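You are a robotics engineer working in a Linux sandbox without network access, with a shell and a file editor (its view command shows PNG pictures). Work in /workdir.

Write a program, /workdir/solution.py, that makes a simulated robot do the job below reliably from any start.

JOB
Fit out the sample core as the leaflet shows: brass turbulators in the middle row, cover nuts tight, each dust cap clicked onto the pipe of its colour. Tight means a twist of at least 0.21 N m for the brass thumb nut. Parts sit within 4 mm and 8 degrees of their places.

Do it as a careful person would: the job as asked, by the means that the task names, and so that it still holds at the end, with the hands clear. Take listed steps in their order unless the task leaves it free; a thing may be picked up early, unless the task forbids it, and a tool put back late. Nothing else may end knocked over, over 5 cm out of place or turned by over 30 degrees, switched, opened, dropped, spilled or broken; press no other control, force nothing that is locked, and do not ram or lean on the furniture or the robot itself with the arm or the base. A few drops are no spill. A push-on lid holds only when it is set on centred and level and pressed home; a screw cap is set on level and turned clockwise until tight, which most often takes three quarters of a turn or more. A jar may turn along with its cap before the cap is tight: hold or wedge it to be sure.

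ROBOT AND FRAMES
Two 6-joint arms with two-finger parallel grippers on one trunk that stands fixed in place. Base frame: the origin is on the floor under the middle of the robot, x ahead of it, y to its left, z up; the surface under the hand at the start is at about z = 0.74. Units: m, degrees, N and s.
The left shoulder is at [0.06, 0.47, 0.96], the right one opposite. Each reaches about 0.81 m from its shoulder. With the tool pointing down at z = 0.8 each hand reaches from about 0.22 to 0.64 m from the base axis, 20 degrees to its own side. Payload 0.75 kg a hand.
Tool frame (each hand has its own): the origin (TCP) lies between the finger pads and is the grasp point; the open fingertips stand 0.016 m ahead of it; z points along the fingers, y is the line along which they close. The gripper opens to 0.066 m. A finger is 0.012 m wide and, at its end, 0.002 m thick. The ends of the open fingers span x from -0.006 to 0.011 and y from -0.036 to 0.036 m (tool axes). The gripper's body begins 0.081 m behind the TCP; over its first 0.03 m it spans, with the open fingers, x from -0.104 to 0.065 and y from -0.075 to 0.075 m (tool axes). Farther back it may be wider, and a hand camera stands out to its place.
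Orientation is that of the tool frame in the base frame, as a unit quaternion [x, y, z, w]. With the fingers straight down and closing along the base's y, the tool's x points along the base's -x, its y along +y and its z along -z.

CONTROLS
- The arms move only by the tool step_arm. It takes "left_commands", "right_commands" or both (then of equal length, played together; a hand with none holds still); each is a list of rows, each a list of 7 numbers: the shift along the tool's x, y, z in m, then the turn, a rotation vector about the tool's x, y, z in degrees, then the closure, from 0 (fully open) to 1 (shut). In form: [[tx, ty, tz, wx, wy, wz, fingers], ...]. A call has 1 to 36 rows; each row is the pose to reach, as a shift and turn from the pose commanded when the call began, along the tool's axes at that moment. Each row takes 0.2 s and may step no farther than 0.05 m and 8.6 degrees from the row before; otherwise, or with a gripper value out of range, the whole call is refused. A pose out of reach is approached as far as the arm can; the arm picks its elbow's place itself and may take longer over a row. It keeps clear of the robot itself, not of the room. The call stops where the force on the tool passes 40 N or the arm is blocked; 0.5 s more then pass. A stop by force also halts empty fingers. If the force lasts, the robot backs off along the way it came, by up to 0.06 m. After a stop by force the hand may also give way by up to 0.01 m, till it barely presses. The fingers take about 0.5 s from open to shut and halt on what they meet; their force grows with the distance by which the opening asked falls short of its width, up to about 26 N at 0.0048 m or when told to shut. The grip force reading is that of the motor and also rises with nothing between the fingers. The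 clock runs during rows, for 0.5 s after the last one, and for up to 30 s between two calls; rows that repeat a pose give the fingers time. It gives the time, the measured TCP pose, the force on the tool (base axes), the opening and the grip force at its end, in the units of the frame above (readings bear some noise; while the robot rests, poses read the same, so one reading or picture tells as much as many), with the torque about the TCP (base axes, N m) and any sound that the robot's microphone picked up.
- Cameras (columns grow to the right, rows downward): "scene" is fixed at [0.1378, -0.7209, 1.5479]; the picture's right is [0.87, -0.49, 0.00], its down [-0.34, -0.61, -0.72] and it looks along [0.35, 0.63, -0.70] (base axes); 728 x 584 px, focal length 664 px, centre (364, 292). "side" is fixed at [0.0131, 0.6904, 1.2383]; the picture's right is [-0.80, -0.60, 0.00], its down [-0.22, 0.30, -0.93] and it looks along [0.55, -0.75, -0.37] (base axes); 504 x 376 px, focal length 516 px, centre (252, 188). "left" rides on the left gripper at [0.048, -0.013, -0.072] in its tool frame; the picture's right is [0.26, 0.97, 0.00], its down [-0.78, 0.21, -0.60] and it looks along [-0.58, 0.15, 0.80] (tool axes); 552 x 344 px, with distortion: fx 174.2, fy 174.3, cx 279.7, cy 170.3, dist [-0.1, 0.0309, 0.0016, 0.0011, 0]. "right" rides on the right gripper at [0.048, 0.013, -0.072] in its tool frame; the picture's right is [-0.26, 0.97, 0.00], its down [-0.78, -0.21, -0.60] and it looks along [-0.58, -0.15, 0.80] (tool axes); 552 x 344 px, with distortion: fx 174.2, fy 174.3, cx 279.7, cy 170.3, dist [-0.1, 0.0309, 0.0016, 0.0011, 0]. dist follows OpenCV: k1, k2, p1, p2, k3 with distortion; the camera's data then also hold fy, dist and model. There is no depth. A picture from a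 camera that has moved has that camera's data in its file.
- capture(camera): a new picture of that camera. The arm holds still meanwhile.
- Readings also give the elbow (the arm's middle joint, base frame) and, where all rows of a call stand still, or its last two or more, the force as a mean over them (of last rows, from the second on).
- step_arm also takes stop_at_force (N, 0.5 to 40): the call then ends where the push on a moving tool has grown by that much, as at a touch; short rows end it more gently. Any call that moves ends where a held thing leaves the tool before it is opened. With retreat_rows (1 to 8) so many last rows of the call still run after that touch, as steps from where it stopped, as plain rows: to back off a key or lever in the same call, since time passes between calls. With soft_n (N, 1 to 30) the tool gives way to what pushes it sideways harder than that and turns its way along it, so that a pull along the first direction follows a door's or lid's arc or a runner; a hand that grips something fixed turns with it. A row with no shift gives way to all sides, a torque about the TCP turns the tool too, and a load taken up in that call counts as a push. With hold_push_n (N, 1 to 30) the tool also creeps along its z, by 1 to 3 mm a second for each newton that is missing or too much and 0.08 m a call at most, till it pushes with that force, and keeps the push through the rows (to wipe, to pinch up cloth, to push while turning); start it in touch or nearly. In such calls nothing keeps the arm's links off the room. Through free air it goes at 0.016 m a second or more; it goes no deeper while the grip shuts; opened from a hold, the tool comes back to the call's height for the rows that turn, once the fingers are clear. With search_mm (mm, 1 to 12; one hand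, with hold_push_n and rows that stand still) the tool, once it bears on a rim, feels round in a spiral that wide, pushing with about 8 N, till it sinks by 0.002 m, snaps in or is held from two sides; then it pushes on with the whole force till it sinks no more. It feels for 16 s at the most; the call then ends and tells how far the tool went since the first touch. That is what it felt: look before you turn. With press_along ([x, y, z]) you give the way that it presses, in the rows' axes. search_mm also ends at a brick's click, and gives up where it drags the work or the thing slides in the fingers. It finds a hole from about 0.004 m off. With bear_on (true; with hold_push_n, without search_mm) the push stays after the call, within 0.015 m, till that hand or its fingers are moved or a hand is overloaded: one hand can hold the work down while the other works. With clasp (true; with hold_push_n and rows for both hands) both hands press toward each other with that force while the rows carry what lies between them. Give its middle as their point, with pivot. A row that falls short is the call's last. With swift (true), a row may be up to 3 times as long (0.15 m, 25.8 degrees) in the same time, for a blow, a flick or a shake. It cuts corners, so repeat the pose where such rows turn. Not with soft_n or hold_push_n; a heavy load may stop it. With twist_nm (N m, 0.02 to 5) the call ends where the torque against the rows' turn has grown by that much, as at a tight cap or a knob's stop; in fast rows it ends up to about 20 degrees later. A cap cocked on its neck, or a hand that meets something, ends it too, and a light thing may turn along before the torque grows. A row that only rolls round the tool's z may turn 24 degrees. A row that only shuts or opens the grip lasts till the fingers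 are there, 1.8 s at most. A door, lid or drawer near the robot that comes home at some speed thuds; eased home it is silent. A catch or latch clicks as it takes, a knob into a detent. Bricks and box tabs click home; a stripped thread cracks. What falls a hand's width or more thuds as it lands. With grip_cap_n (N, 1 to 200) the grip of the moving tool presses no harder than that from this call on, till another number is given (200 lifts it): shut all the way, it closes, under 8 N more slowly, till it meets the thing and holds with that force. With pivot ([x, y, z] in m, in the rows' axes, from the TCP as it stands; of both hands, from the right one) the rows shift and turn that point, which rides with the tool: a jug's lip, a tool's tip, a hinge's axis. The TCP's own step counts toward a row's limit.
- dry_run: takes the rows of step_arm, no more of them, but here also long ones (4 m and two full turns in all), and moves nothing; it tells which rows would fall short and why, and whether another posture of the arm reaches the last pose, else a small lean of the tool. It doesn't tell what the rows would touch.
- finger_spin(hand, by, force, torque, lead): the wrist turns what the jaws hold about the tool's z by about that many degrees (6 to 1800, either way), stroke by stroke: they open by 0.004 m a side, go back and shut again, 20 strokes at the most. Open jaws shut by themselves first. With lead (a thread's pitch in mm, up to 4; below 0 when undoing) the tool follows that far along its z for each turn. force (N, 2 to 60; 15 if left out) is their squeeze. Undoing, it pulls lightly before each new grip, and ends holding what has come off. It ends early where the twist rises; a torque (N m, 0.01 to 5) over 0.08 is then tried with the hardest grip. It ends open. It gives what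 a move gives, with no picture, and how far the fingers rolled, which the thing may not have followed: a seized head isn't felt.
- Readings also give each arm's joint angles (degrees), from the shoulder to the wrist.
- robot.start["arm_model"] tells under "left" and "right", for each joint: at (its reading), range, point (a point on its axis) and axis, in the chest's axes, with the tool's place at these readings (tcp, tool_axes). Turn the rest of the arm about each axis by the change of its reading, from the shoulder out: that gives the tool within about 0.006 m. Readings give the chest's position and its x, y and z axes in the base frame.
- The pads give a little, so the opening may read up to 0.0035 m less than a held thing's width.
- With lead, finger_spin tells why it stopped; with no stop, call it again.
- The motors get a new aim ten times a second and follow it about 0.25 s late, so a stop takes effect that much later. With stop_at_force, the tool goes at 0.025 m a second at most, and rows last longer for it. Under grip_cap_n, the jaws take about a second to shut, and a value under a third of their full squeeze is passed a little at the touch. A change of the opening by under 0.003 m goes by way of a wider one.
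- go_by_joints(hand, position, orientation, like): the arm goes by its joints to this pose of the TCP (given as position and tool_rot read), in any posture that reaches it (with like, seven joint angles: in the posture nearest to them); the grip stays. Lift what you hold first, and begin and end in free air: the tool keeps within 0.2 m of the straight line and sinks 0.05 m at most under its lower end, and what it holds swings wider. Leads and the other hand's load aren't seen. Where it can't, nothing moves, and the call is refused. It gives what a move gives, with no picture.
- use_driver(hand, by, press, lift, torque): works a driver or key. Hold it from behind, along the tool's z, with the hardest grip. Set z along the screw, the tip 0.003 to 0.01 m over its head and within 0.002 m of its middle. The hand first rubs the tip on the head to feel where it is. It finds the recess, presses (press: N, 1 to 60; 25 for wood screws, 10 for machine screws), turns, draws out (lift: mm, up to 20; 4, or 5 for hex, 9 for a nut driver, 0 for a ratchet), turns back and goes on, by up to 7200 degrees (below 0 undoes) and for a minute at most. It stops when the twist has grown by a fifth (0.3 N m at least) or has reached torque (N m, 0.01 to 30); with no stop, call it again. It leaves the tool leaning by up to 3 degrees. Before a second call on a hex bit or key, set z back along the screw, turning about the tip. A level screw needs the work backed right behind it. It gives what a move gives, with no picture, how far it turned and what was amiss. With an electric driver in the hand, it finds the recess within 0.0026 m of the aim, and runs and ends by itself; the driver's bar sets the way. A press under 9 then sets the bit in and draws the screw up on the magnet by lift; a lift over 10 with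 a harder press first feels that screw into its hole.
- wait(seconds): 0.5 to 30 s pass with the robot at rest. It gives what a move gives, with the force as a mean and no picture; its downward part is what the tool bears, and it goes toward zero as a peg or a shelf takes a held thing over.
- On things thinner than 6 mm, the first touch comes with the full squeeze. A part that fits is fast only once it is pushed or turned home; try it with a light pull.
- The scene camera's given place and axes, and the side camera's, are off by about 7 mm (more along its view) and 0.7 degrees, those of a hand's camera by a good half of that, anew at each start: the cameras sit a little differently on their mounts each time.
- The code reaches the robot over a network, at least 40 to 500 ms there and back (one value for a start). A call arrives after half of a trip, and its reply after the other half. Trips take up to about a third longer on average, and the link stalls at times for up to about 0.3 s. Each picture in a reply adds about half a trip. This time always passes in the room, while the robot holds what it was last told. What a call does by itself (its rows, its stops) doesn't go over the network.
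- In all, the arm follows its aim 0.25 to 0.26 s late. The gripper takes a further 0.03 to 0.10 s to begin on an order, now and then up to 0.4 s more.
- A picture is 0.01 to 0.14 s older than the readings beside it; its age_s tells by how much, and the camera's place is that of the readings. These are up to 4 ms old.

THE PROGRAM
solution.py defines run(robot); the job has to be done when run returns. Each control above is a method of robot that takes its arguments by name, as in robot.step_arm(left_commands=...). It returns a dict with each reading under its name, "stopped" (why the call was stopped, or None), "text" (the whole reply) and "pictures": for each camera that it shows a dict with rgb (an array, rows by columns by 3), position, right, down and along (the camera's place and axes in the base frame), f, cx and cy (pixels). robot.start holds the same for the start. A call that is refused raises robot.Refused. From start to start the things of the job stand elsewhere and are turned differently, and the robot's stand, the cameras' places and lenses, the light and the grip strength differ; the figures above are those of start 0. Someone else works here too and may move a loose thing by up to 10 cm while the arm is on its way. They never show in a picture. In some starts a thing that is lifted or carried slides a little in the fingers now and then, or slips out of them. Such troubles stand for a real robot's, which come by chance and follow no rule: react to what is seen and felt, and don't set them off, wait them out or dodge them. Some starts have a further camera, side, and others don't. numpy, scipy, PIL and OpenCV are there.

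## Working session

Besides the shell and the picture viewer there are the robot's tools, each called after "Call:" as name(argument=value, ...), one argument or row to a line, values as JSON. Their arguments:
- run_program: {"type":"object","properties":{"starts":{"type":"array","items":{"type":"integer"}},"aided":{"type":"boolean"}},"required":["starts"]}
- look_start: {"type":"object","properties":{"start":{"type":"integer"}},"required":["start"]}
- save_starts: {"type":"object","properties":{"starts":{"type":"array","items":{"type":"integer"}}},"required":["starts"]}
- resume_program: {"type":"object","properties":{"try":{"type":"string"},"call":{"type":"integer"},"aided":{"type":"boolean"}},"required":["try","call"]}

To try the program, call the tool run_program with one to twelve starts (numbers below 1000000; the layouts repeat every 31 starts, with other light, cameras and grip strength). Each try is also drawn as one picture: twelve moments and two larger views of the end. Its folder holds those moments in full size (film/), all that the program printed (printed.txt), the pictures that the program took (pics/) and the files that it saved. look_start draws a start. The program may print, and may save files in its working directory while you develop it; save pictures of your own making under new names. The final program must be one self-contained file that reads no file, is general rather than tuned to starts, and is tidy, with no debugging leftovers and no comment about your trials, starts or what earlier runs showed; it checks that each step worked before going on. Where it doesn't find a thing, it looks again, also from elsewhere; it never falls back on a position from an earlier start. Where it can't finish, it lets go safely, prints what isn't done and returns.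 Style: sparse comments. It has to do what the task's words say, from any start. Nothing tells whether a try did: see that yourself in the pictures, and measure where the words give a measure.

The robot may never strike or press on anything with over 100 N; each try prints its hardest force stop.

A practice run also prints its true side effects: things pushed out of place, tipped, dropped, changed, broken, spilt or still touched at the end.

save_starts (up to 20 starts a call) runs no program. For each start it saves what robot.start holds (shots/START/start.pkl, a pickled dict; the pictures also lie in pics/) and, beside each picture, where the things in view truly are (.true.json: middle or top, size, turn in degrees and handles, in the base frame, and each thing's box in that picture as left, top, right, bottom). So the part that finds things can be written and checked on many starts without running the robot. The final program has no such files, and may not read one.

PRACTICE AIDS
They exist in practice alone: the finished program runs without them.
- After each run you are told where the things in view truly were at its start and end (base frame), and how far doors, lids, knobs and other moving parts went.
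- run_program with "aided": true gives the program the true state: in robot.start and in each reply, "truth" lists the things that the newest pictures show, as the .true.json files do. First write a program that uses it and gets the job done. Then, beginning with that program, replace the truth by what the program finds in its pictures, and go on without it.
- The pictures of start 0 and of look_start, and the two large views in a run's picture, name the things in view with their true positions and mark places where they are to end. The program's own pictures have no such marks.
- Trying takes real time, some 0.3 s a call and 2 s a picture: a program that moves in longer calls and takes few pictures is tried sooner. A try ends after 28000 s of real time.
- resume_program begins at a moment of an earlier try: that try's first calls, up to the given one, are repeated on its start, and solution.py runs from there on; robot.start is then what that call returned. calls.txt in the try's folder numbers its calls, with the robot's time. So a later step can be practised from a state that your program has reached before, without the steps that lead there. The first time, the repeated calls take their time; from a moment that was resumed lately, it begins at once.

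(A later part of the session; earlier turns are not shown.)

```bash
cd /workdir && wc -l src/*.py && cat src/f_turb.py
```

```text
   111 src/a_geo.py
   273 src/b_view.py
   282 src/c_parts.py
   419 src/d_arm.py
   259 src/e_bench.py
   252 src/f_turb.py
   263 src/g_plates.py
   354 src/h_small.py
    33 src/i_run.py
  2246 total


# ---------------------------------------------------------------- turbulators

TIP_GAP, BITE = 3.5 * MM, 6 * MM
DROPS = np.array([1, 7, 13, 21, 30]) * MM
LEANS = [float(lean) for lean in np.arange(6, 67, 3) * DEG]


class Hole:
    """A hole of the rack or the core, and the turbulator that hangs in it."""

    def __init__(self, p, metal=None, yaw=0.0):
        self.p, self.metal, self.yaw = p, metal, yaw

    def block(self):
        return block(flat(self.p, self.yaw), (HALF_TAB - 2 * MM, 0), TAB, 3 * MM)


@functools.cache
def tab_grip(lean):
    """The tool's pose on a tab that lies along x, in the frame of its hole."""
    R = leaning(0, lean)
    P = hand_cloud(0.0, 1)[0]
    low = (P[P[:, 2] > 0] @ R.T)[:, 2].min()
    return frame(-(R @ PINCH) * (X + Y) + (TIP_GAP - low) * Z, R)


@functools.cache
def row_grip(sign, lean, cant):
    """The tool's pose on a tab that lies along y, with the pads canted about its top edge to reach farther."""
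    R = rot(-Y * cant) @ leaning(-sign * TURN / 4, lean)
    return frame(np.array([np.tan(cant) * BITE / 2, -sign * 2 * MM, TAB - BITE]) - R @ (6 * MM, 0, 15.4 * MM), R)


def straddle(skew):
    """The opening that clears a tab which lies askew between the fingers."""
    return 14 * MM + 18 * MM * np.tan(abs(skew))


class Turbulators:
    def __init__(self, bench):
        self.bench = bench
        self.slots = []
        self.tubes = [Hole(put(bench.core, tube)) for tube in TUBES]
        self.along = yaw_of(bench.core) + 90 * DEG

    def read_rack(self):
        view, rack = self.bench.find_rack(), self.bench.rack
        self.slots = [Hole(put(rack, slot), yaw=yaw_of(rack) - 90 * DEG) for slot in SLOTS]
        wood = tone(view, put(rack, [(x, y, 0) for x in np.linspace(-0.085, 0.085, 12) for y in (-0.063, 0.063)]))
        face = np.array([(0, y, z) for y in np.linspace(-8, 8, 5) for z in (7, 9, 11)]) * MM
        for hole, slot in zip(self.slots, SLOTS):
            seen = tone(view, put(rack, slot + face))
            if seen is not None:
                light, yellow = (seen - wood)[[LIGHT, YELLOW]]
                hole.metal = "brass" if yellow > 0.17 else "steel" if max(abs(light), -2 * yellow) > 0.2 else None
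        metals = [slot.metal for slot in self.slots]
        if metals.count("brass") < len(MIDDLE_ROW) or metals.count("steel") < len(BACK_ROW + FRONT_ROW):
            raise Trouble("not all turbulators are in sight")

    def blocks(self, near, but=None):
        return self.bench.fixed_blocks() + [hole.block() for hole in self.slots + self.tubes
                                            if hole.metal and hole is not but and norm(hole.p - near) < 0.19]

    def plan(self, arm, source, target, along=None):
        """Cost, lean and the two azimuths for moving a turbulator; its tab may be wanted along a heading."""
        def skew(azimuth):
            return wrap(azimuth - source.yaw, np.pi)

        def pick_cost(azimuth):
            return (skew(azimuth) / (22 * DEG)) ** 2 if abs(skew(azimuth)) < 42 * DEG else np.inf

        def place_cost(azimuth):
            off = wrap(azimuth - (self.along if along is None else along), np.pi) / DEG
            return (off / 80) ** 2 + (off / 46) ** 4 if along is None else (off / 35) ** 2

        plans = []
        around_source, around_target = self.blocks(source.p), self.blocks(target.p, source)
        for lean in LEANS[3:]:
            grip = tab_grip(lean)
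            second, place = min((arm.face(target.p + drop * Z, grip, around_target, lambda _: 8 * MM,
                                          lambda a: place_cost(a) + drop / 0.01, 0.11 - drop) for drop in DROPS[2::2]),
                                key=lambda option: option[0])
            if second < np.inf:
                first, pick = arm.face(source.p, grip, around_source, lambda a: straddle(skew(a)), pick_cost, 0.11)
                plans.append((first + second + (lean / (50 * DEG)) ** 2, lean, pick, place))
        return min(plans, key=lambda plan: plan[0], default=(np.inf,))

    def pick(self, arm, hole, lean, azimuth):
        """Draws a turbulator from its hole and gives its pose in the tool's frame."""
        goal = flat(hole.p, azimuth) @ tab_grip(lean)
        arm.travel(shifted(goal, 0.024 * Z), self.bench.floor, straddle(wrap(azimuth - hole.yaw, np.pi)))
        arm.settle(put(inv(goal), hole.p), hole.p, np.array([17, 11, 4, 0]) * MM, 0.8 * MM, 2)
        held = arm.take(flat(hole.p, azimuth), [-BLADE * Z], MM)
        hole.yaw = azimuth
        arm.creep((BLADE + 0.012) * Z, pace=0.012, hold=0)
        return frame(held[:3, 3] * (X + Z), rot(Y * np.arctan2(held[0, 2], held[2, 2])))

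    def in_hand(self, arm, held, doubt):
        """Where the blade hangs now; None if the hand is empty."""
        view = arm.look()
        for sigma in (doubt, 3 * doubt):
            T, clear = match(view, blade_model, inv(arm.mount) @ held @ frame(-3 * MM * Z),
                             np.array([1.2 * sigma, 0.4, 4, 0.3, sigma, 0.5]) * sigmas(MM, DEG), 0.7 * MM, int(300 * sigma))
            if clear > 0.56:
                return arm.mount @ T

    def insert(self, arm, hole, held, azimuth):
        """Lowers the held turbulator into a hole as far as there is room for the hand, and lets go."""
        def at(height):
            return flat(hole.p + height * Z, azimuth) @ inv(held)

        blocks = self.blocks(hole.p)
        drop = min(DROPS[::-1], key=lambda h: arm.strain(at(h)) + arm.crowding(at(h), 8 * MM, blocks) + h / 0.01)
        arm.travel(at(BLADE + 0.018), self.bench.floor)
        for attempt in range(4):
            seen = self.in_hand(arm, held, 1 + 2 * min(attempt, 1))
            held = held if seen is None else seen
            tip = put(held, -BLADE * Z)
            if tilt_of(arm.tool @ held) > 3 * DEG:
                arm.travel(at(BLADE + 0.018), SHEET + 0.01)
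            arm.settle(tip, hole.p, np.array([10, 5]) * MM, 1.0 * MM, 2)
            for depth in np.linspace(12 * MM, BLADE - drop, 3):
                arm.creep(hole.p - depth * Z - put(arm.tool, tip), pace=0.008)
                sunk = hole.p[2] - put(arm.tool, tip)[2]
                if arm.stopped or sunk < depth - 6 * MM:
                    break
            if sunk > 24 * MM:
                return arm.let_go(8 * MM, 0.03)
            arm.go(shifted(arm.tool, (sunk + 0.018) * Z), pace=0.012)
        raise Trouble("a turbulator does not go in")

    def shows_tab(self, view, hole, around=12):
        """Whether a picture shows a tab in a hole; notes how it is turned."""
        yaws = hole.yaw + np.arange(-around, around + 1, 24) * DEG
        T, clear = max((match(view, tab_model, inv(view.pose) @ flat(hole.p, yaw),
                              np.array([1, 1, 0.5, 0.5, 0.5, 8]) * sigmas(MM, DEG), 0.8 * MM, 100) for yaw in yaws),
                       key=lambda found: found[1])
        if clear > 0.6:
            hole.yaw = yaw_of(view.pose @ T)
        return clear > 0.6

    def filled(self, hole):
        """Looks for a tab in a hole, from several sides if need be."""
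        arms = self.bench.arms if hole in self.tubes else [self.bench.left]
        return any(self.shows_tab(self.bench.regard(arm, hole.p, 0.15, swing * DEG), hole, 84)
                   for arm in arms for swing in (0, -25, 25))

    def move(self, arm, source, target, along=None):
        metal, begun = source.metal, []

        def attempt():
            if begun:
                target.metal, source.metal = (metal if self.filled(hole) else None for hole in (target, source))
                if target.metal and not source.metal:
                    return
            if target.metal or not source.metal:
                raise Trouble("a %s turbulator is lost" % metal)
            cost, *plan = self.plan(arm, source, target, along)
            if cost == np.inf:
                raise Trouble("a turbulator is out of reach")
            begun.append(plan)
            self.carry(arm, source, target, *plan)

        self.bench.persist(attempt)

    def carry(self, arm, source, target, lean, first, second):
        self.bench.call_on(arm)
        held = self.pick(arm, source, lean, first)
        metal, source.metal = source.metal, None
        self.insert(arm, target, held, second)
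        target.metal, target.yaw = metal, second

    def route(self, tube, row, metal):
        """The moves that fill a tube; what the left arm cannot reach it leaves in a nearer tube for the right one."""
        left, right = self.bench.arms
        sources = [slot for slot in self.slots if slot.metal == metal]
        if not sources:
            raise Trouble("no %s turbulator is left" % metal)

        def fetch(target, along=None):
            return min(((self.plan(left, slot, target, along), (left, slot, target, along)) for slot in sources),
                       key=lambda option: option[0][0])

        plan, leg = fetch(tube)
        routes = [(plan[0], [leg])]
        stops = [stop for stop in self.tubes if not stop.metal and stop is not tube
                 and (stop in row or (stop in self.tubes[4:7]) != (metal == "brass"))]
        for stop in stops if plan[0] > 9 else []:
            first, leg = fetch(stop, right.bearing(stop.p))
            if first[0] < np.inf:
                second = self.plan(right, Hole(stop.p, metal, first[3]), tube)
                routes.append((0.6 * (first[0] + second[0]) + (2 if stop in row else 4), [leg, (right, stop, tube)]))
        cost, route = min(routes, key=lambda option: option[0])
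        if cost == np.inf:
            raise Trouble("a tube is out of reach")
        return route

    def plan_pinch(self, hole, opening):
        """The arm, the cant and the tool's pose for pinching a tab with the pads along its row."""
        def drawback(way):
            arm, lean, cant = way
            return (cant / (14 * DEG)) ** 2 + ((lean - 35 * DEG) / (25 * DEG)) ** 2 + 2.5 * (arm is not self.bench.busy)

        row, blocks, best = flat(hole.p, yaw_of(self.bench.core)), self.blocks(hole.p, hole), (np.inf,)
        for way in sorted(itertools.product(self.bench.arms, LEANS, np.arange(0, 46, 2.5) * DEG), key=drawback):
            arm, lean, cant = way
            T = row @ row_grip(arm.sign, lean, cant)
            cost = drawback(way) + arm.strain(T)
            if cost < best[0]:
                cost += max(arm.crowding(T, 3 * MM, blocks), arm.crowding(shifted(T, 2 * MM * Z), opening, blocks))
                best = min(best, (cost, arm, cant, T), key=lambda option: option[0])
        return best[1:]

    def square(self, hole):
        """Turns a tab along its row by light pinches, until a picture shows it so; False if that fails."""
        for pinches in range(4):
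            if not (self.shows_tab(self.bench.busy.look(), hole, 24) or self.filled(hole)):
                raise Trouble("a tube is seen to be empty")
            off = wrap(hole.yaw - self.along, np.pi)
            self.dbg(hole, off)
            if abs(off) < 4 * DEG:
                return True
            opening = 9 * MM + 24 * MM * abs(np.sin(off))
            plan = pinches < 3 and self.plan_pinch(hole, opening)
            if not plan:
                return abs(off) < 7 * DEG
            arm, cant, goal = plan
            self.bench.call_on(arm)
            arm.travel(shifted(goal, 0.024 * Z), self.bench.floor, opening)
            arm.dock(goal, [PINCH], np.array([16, 8, 3, 0]) * MM, 0.7 * MM, 2)
            self.dbg(arm, goal, cant)
            arm.grip(BITE * np.sin(cant) - 0.5 * MM, rows=4)
            self.dbg(arm, goal, cant)
            arm.let_go(0.012, 0.028)
            hole.yaw = self.along

    def fill(self, row, metal):
        for tube in row:
            for leg in self.route(tube, row, metal):
                self.move(*leg)
            self.bench.persist(functools.partial(self.square, tube))
        view = self.bench.regard(self.bench.left, np.mean([tube.p for tube in row], 0), 0.16)
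        if not all(self.shows_tab(view, tube) or self.filled(tube) for tube in row):
            raise Trouble("a tube is seen to be empty")

    def fit(self):
        self.bench.persist(self.read_rack)
        for row, metal in ((self.tubes[:4], "steel"), (self.tubes[4:7], "brass"), (self.tubes[7:], "steel")):
            self.fill(row, metal)
        self.bench.standing += [tube.block() for tube in self.tubes]
```

```bash
cd /workdir && cat src/i_run.py src/e_bench.py; cat mk.sh clean.sh sm.sh
```

```text
# ---------------------------------------------------------------- the job

def run(robot):
    bench = Bench(robot)

    def calibrate():
        for arm in bench.arms[::-1]:
            bench.persist(lambda: bench.calibrate(arm))

    stages = [
        [("finding the core", calibrate)],
        [("turbulators", lambda: Turbulators(bench).fit())],
        [("gasket", lambda: bench.persist(Gasket(bench).fit))],
        [("cover", lambda: bench.persist(Cover(bench).fit))],
        [(side + " thumb nut", lambda stud=stud: bench.persist(Nut(bench, THUMB_NUT, stud + STUD * Z).fit))
         for side, stud in zip(("right", "left"), STUDS[::-1])],
        [(kind.name, lambda kind=kind: bench.persist(Cap(bench, kind).fit)) for kind in (RED_CAP, BLUE_CAP)]]
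    undone = []
    for stage in stages:
        if undone:
            undone += [name for name, _ in stage]
            continue
        for name, step in stage:
            try:
                step()
            except (Trouble, robot.Refused) as trouble:
                print("%s: %s" % (name, trouble))
                undone.append(name)
    with contextlib.suppress(Trouble, robot.Refused):
        bench.park(bench.busy)
    print("Not done: " + ", ".join(undone) if undone else "The core is fitted out.")


# ---------------------------------------------------------------- finding things

def viewpoint(point, distance, azimuth, lean, roll=0.0):
    """The tool's pose that shows a point in the clear part of the hand camera's picture."""
    R = leaning(azimuth, lean) @ rot(Z * roll)
    return frame(point - R @ (np.array([0.048, 0, -0.072]) + distance * unit(np.array([-0.17, 0, 1]))), R)


class Bench:
    """Both arms, and what their cameras have found."""

    def __init__(self, robot):
        self.robot = robot
        self.left, self.right = self.arms = [Arm(robot, "left"), Arm(robot, "right")]
        self.survey = Survey(self.arms)
        self.rack = self.busy = None
        self.lying, self.standing, self.doubted = [], [], []
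        self.wanted = [THUMB_NUT, THUMB_NUT, RED_CAP, BLUE_CAP]
        self.covered = False

    @property
    def core(self):
        return self.survey.core

    @property
    def floor(self):
        """The height above which a hand is clear of everything."""
        return (COVER_TOP + NOZZLE if self.covered else SHEET + STUD) + 0.014

    def park(self, arm):
        azimuth = -arm.sign * 12 * DEG
        home = frame(arm.chain.shoulder + 0.33 * heading(azimuth) + 0.03 * Z, leaning(azimuth, 10 * DEG))
        arm.travel(home, self.floor + 0.01)

    def call_on(self, arm):
        """Gives the bench to one arm; the other stands back."""
        for other in self.arms:
            if other is not arm and self.busy in (other, None):
                self.park(other)
        self.busy = arm

    def free_hand(self):
        """Puts back what the working hand still holds, opens it and raises it."""
        arm = self.busy
        if len(arm.load) and arm.spans(arm.width):
            with contextlib.suppress(Trouble):
                arm.travel(shifted(arm.source, 0.08 * Z), self.floor)
                arm.go(arm.source, pace=0.008)
        with contextlib.suppress(Trouble):
            arm.let_go(min(arm.width + 0.016, OPEN), 0.03)

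    def persist(self, step, patience=8):
        """Does a step, and begins it anew after a mishap; a part that only got away is worth more tries."""
        while True:
            try:
                return step()
            except (Trouble, self.robot.Refused) as trouble:
                self.free_hand()
                patience -= 1 if isinstance(trouble, Slipped) else 3
                if patience <= 0:
                    raise Trouble(trouble) from trouble
                print("Trying again:", trouble)

    def regard(self, arm, point, distance, swing=0.0, lean=30 * DEG, roll=0.0):
        """Takes a picture of a point, leaning farther where the arm is too short."""
        self.call_on(arm)
        while True:
            goal = viewpoint(point, distance, arm.bearing(point) + swing, lean, roll)
            if arm.stretch(goal) < STRETCH - 0.01:
                break
            lean, distance = min(lean + 2 * DEG, 50 * DEG), distance + 4 * MM
        arm.travel(shifted(goal, max(0.0, self.floor - arm.lowest(goal)) * Z), self.floor)
        return arm.look()

    def sight_fingers(self, arm, view):
        view.hidden, hidden = np.zeros_like(view.hidden), view.hidden
        model, T = fingers_model(arm.opening), inv(arm.mount_read)
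        doubt = np.r_[3 * MM, 3 * MM, 4 * MM, [0.4 * DEG] * 3]
        fit = refine(view, model, search(view, model, T, np.diag(doubt), 1.2 * MM), 3 * doubt, prior=T)
        view.hidden = hidden
        if fit.share > 0.8:
            self.survey.add(arm, None, fit)
        return fit.share > 0.8

    def sight_core(self, arm, view, places=None, swing=0.0):
        fits = []
        for place in places or [self.core]:
            T = inv(view.pose) @ place
            if swing:
                T = search(view, core_model, T, spread(T, sigmas(swing / 8, DEG), swing), 3 * MM)
            fits.append(refine(view, core_model, T, sigmas(0.02, 10 * DEG), (4, 2.5, 1.5) if swing else (2.5, 1.5)))
        fit = max(fits, key=lambda f: f.count)
        if fit.count < 110 or fit.share < 0.6:
            return False
        if self.core is None:
            place = view.pose @ fit.T
            self.survey.core = flat([*place[:2, 3], SHEET], yaw_of(place))
        self.survey.add(arm, view.q, fit)
        view.pose = arm.chain.forward(view.q + arm.offset)[0] @ arm.mount
        return True

    def calibrate(self, arm):
        ahead = np.array([0.56, 0.0, SHEET])
        for distance, shift, swing in ((0.28, 0, 0), (0.34, 0.12, 15), (0.34, -0.12, -15), (0.42, 0, 0)):
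            centre = ahead + shift * Y if self.core is None else self.core[:3, 3]
            view = self.regard(arm, centre, distance, swing * DEG, 33 * DEG)
            self.sight_fingers(arm, view)
            places = scan(view, core_model, centre, (0.16, 0.2), np.arange(-24, 25, 4) * DEG, keep=3)
            if self.sight_core(arm, view, places, 3 * DEG):
                break
        else:
            raise Trouble("the core is not in sight")
        seen = 0
        for n, (distance, swing, lean, roll) in enumerate((
                (0.2, 0, 38, 0), (0.21, 32, 28, 0), (0.24, 30, 42, -28), (0.33, 0, 45, 30), (0.26, -10, 15, -25),
                (0.21, -32, 28, 0), (0.22, -30, 44, 25), (0.18, 0, 30, 0))):
            view = self.regard(arm, self.core[:3, 3], distance, swing * DEG, lean * DEG, roll * DEG)
            if n % 3 == 0:
                self.sight_fingers(arm, view)
            seen += self.sight_core(arm, view, swing=(2 if n < 4 else 0.7) * DEG)
        if seen < 5:
            raise Trouble("the %s arm could not be calibrated" % arm.side)

    def fixed_blocks(self):
        core = self.core
        blocks = [block(core, HALF_SHEET, 0)]
        blocks += [block(core @ frame(stud), (0, 0), STUD, 4 * MM) for stud in STUDS]
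        blocks += [block(core @ frame(pipe), (0, 0), 0, 9 * MM) for pipe in PIPES]
        blocks += [block(core, (0, PIPES[0][1]), -0.04, PIPE_RADIUS)]
        blocks += [block(core @ frame((0.16 + d) * X + 0.04 * Y), (0.06, 0.14), 1.85 * d) for d in (0.015, 0.04, 0.07)]
        return blocks + self.standing + ([] if self.rack is None else [block(self.rack, HALF_RACK, 0)])

    def all_blocks(self, but=None):
        return self.fixed_blocks() + [part.block() for part in self.lying if part is not but]

    def remember(self, part):
        self.lying = [other for other in self.lying
                      if norm(other.p - part.p) > 0.018 and (other.kind is not part.kind or part.kind is THUMB_NUT)] + [part]

    def doubt(self, part):
        """Forgets a part, and has the next search pass its place by."""
        self.lying = [other for other in self.lying if other is not part]
        self.doubted.append(part.p)

    def spot_rounds(self, view, centre, half):
        """Notes the nuts and caps that a picture shows lying at a level, beside those that are known there."""
        for kind in dict.fromkeys(self.wanted):
            for spot in spots(view, kind.hue, centre + 8 * MM * Z, half):
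                free = 5 * MM < gaps(spot[None], self.all_blocks())[0] < 9 * MM
                if free and all(norm(spot - p) > 0.015 for p in self.doubted) and kind.colours(view, spot):
                    part = Loose(kind, spot).sight(view, lambda way: (18, 0, 14)[way.turns])
                    if part:
                        self.remember(part)

    def find_rounds(self):
        """Looks about until all the nuts and caps that are still wanted are known."""
        left, right = self.arms
        places = [(arm, x, y, TABLE) for arm, x, y in (
            (right, -0.15, -0.06), (right, -0.1, -0.24), (left, -0.15, 0.08), (right, -0.26, -0.2), (left, -0.26, 0),
            (right, 0.02, -0.2), (left, 0, 0.18), (right, -0.1, -0.4), (left, -0.2, 0.25))]
        if self.covered:
            places[2:2] = (right, 0, -0.03, COVER_TOP), (left, 0, 0.03, COVER_TOP)
        self.lying = [part for part in self.lying if gaps(part.p[None], self.fixed_blocks())[0] > 0]
        for arm, x, y, z in places:
            known = [part.kind for part in self.lying]
            if all(known.count(kind) >= self.wanted.count(kind) for kind in self.wanted):
                return
            centre = np.r_[put(self.core, [x, y, 0])[:2], z]
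            view = self.regard(arm, centre, 0.27 if z == TABLE else 0.19, lean=14 * DEG)
            self.spot_rounds(view, centre, (0.22, 0.26) if z == TABLE else (0.08, 0.14))
        self.doubted.clear()

    def find_round(self, kind):
        """The parts of a kind that may be taken next; one that lies on the cover comes first."""
        for _ in range(2):
            self.find_rounds()
            parts = [part for part in self.lying if part.kind is kind]
            if parts:
                return [part for part in parts if part.floor > TABLE] or parts
        raise Trouble("no %s is in sight" % kind.name)

    def examine(self, part, unchanged=False):
        """Makes sure how a part lies, by a close and unobstructed look at one of its ends."""
        def drawback(eye, azimuth):
            veiled = part.veiled(put(flat(part.p, azimuth), eye), self.all_blocks(part))
            return 6 * np.sin(azimuth - part.yaw) ** 2 * (part.turns == 1) + 50 * veiled

        options = [(*arm.face(part.p, pose, self.all_blocks(), lambda _: OPEN,
                              functools.partial(drawback, (pose @ arm.mount)[:3, 3])), arm, pose) for arm in self.arms
                   for lean in np.array([30, 15, 45]) * DEG for pose in [viewpoint(0 * Z, 0.15, 0, lean)]]
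        cost, azimuth, arm, pose = min(options, key=lambda option: option[0] + (option[2] is not self.busy))
        if cost > 30:
            return part
        self.call_on(arm)
        arm.travel(flat(part.p, azimuth) @ pose, self.floor)
        return self.confirm(part, arm.look(), unchanged)

    def confirm(self, part, view, unchanged):
        """Notes how a picture shows a known part."""
        self.lying.remove(part)
        for obstacle in self.all_blocks():
            if part.veiled(view.pose[:3, 3], [obstacle]):
                view.hide(put(inv(view.pose), filled(corners(obstacle))), 2)
        seen = part.sight(view, lambda way: 8 * way.lies_like(part))
        if seen:
            self.remember(seen)
        else:
            self.doubt(part)
        if not seen or unchanged and not seen.lies_like(part):
            raise Slipped("the %s is not as it was seen" % part.kind.name)
        return seen

    def free_places(self, blocks):
        """The roomiest places on the table that both arms reach."""
        places = np.array([(x, y, TABLE) for x in np.arange(0.29, 0.48, 0.02) for y in np.arange(-0.16, 0.17, 0.02)])
        far = [max(norm((place - arm.chain.shoulder)[:2]) for arm in self.arms) for place in places]
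        merit = np.minimum(gaps(places, blocks, False), 0.08) - 0.5 * np.maximum(far, 0.57)
        for _ in range(4):
            place = places[merit.argmax()]
            merit[np.linalg.norm(places - place, axis=1) < 0.06] = -np.inf
            yield place

    def pipe_for(self, kind):
        """The pipe that belongs to a cap, by the coloured band on either pipe."""
        for swing in np.array([0, 25, -25]) * DEG:
            for arm, (pipe, other) in ((self.left, PIPES), (self.right, PIPES[::-1]))[::1 if self.busy is self.left else -1]:
                p = put(self.core, pipe - BAND * Z)
                view = self.regard(arm, p, 0.2, swing * arm.sign, 35 * DEG)
                facing = p + PIPE_RADIUS * unit((view.pose[:3, 3] - p) * (X + Y))
                band = tone(view, facing + np.linspace(-3 * MM, 3 * MM, 7)[:, None] * Z)
                if band is not None and abs(band[RED] - band[BLUE]) > 0.6:
                    return pipe if (band[RED] > band[BLUE]) == (kind is RED_CAP) else other
        raise Trouble("the pipes' colours are not in sight")

    def find_rack(self):
        arm, guess = self.left, np.array([0.49, 0.24, SHEET])
        for shift, distance in ((0, 0.26), (0.07 * Y, 0.3), (-0.07 * X, 0.3), (0.07 * X, 0.34)):
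            view = self.regard(arm, guess + shift, distance, 10 * DEG, 28 * DEG)
            places = scan(view, rack_model, guess, (0.17, 0.18), np.arange(-56, 57, 4) * DEG, keep=3)
            fits = [refine(view, rack_model, inv(view.pose) @ T, sigmas(4 * MM, 2 * DEG) * (1, 1, 0.3, 0.1, 0.1, 1))
                    for T in places]
            fit = max(fits, key=lambda f: f.count)
            if fit.count > 130 and fit.share > 0.6:
                self.rack = levelled(view.pose @ fit.T)
                view = self.face_rack()
                if view:
                    return view
        raise Trouble("the rack is not in sight")

    def face_rack(self):
        """Looks at the tabs' faces, and makes sure of the rack's place."""
        swing = np.clip(yaw_of(self.rack) - self.left.bearing(self.rack[:3, 3]), -35 * DEG, 35 * DEG)
        view = self.regard(self.left, self.rack[:3, 3], 0.21, swing, 38 * DEG)
        fit = refine(view, rack_model, inv(view.pose) @ self.rack, sigmas(2 * MM, DEG) * (1, 1, 1, 0.1, 0.1, 1))
        if fit.count > 160 and fit.share > 0.62:
            self.rack = levelled(view.pose @ fit.T)
            return view
#!/bin/bash
cd /workdir; cat src/[a-y]_*.py harness.py "$@" > solution.py; python -c "import ast;ast.parse(open('solution.py').read())"
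#!/bin/bash
cd /workdir; cat src/[a-y]_*.py | grep -v "self\.dbg(" > solution.py; python -c "import ast;ast.parse(open('solution.py').read())"
#!/bin/bash
# summary of a run: troubles, picks, finishing times, weak signs
for d in "$@"; do echo "== $d"; f=runs/$d/log.txt
grep -E "TROUBLE|PICK|PUT|DONE (Gasket|Cover|Nut|Cap)|Traceback|Error|heard" $f | grep -v "NOTE" | sed -E 's/ +/ /g' | cut -c1-130
echo "blade min $(grep BLADE $f | grep -oE ' 0\.[0-9]{2} op' | sort | head -2 | tr -d '\n') n=$(grep -c BLADE $f) moves=$(grep -c 'MOVE' $f) tabs $(grep TAB $f | awk '{print $NF}' | sort | head -3 | tr '\n' ' ') inhand=$(grep -c INHAND $f) first=$(grep -c 'NOTE first' $f) slip=$(grep -c 'NOTE slip' $f)"
done
```

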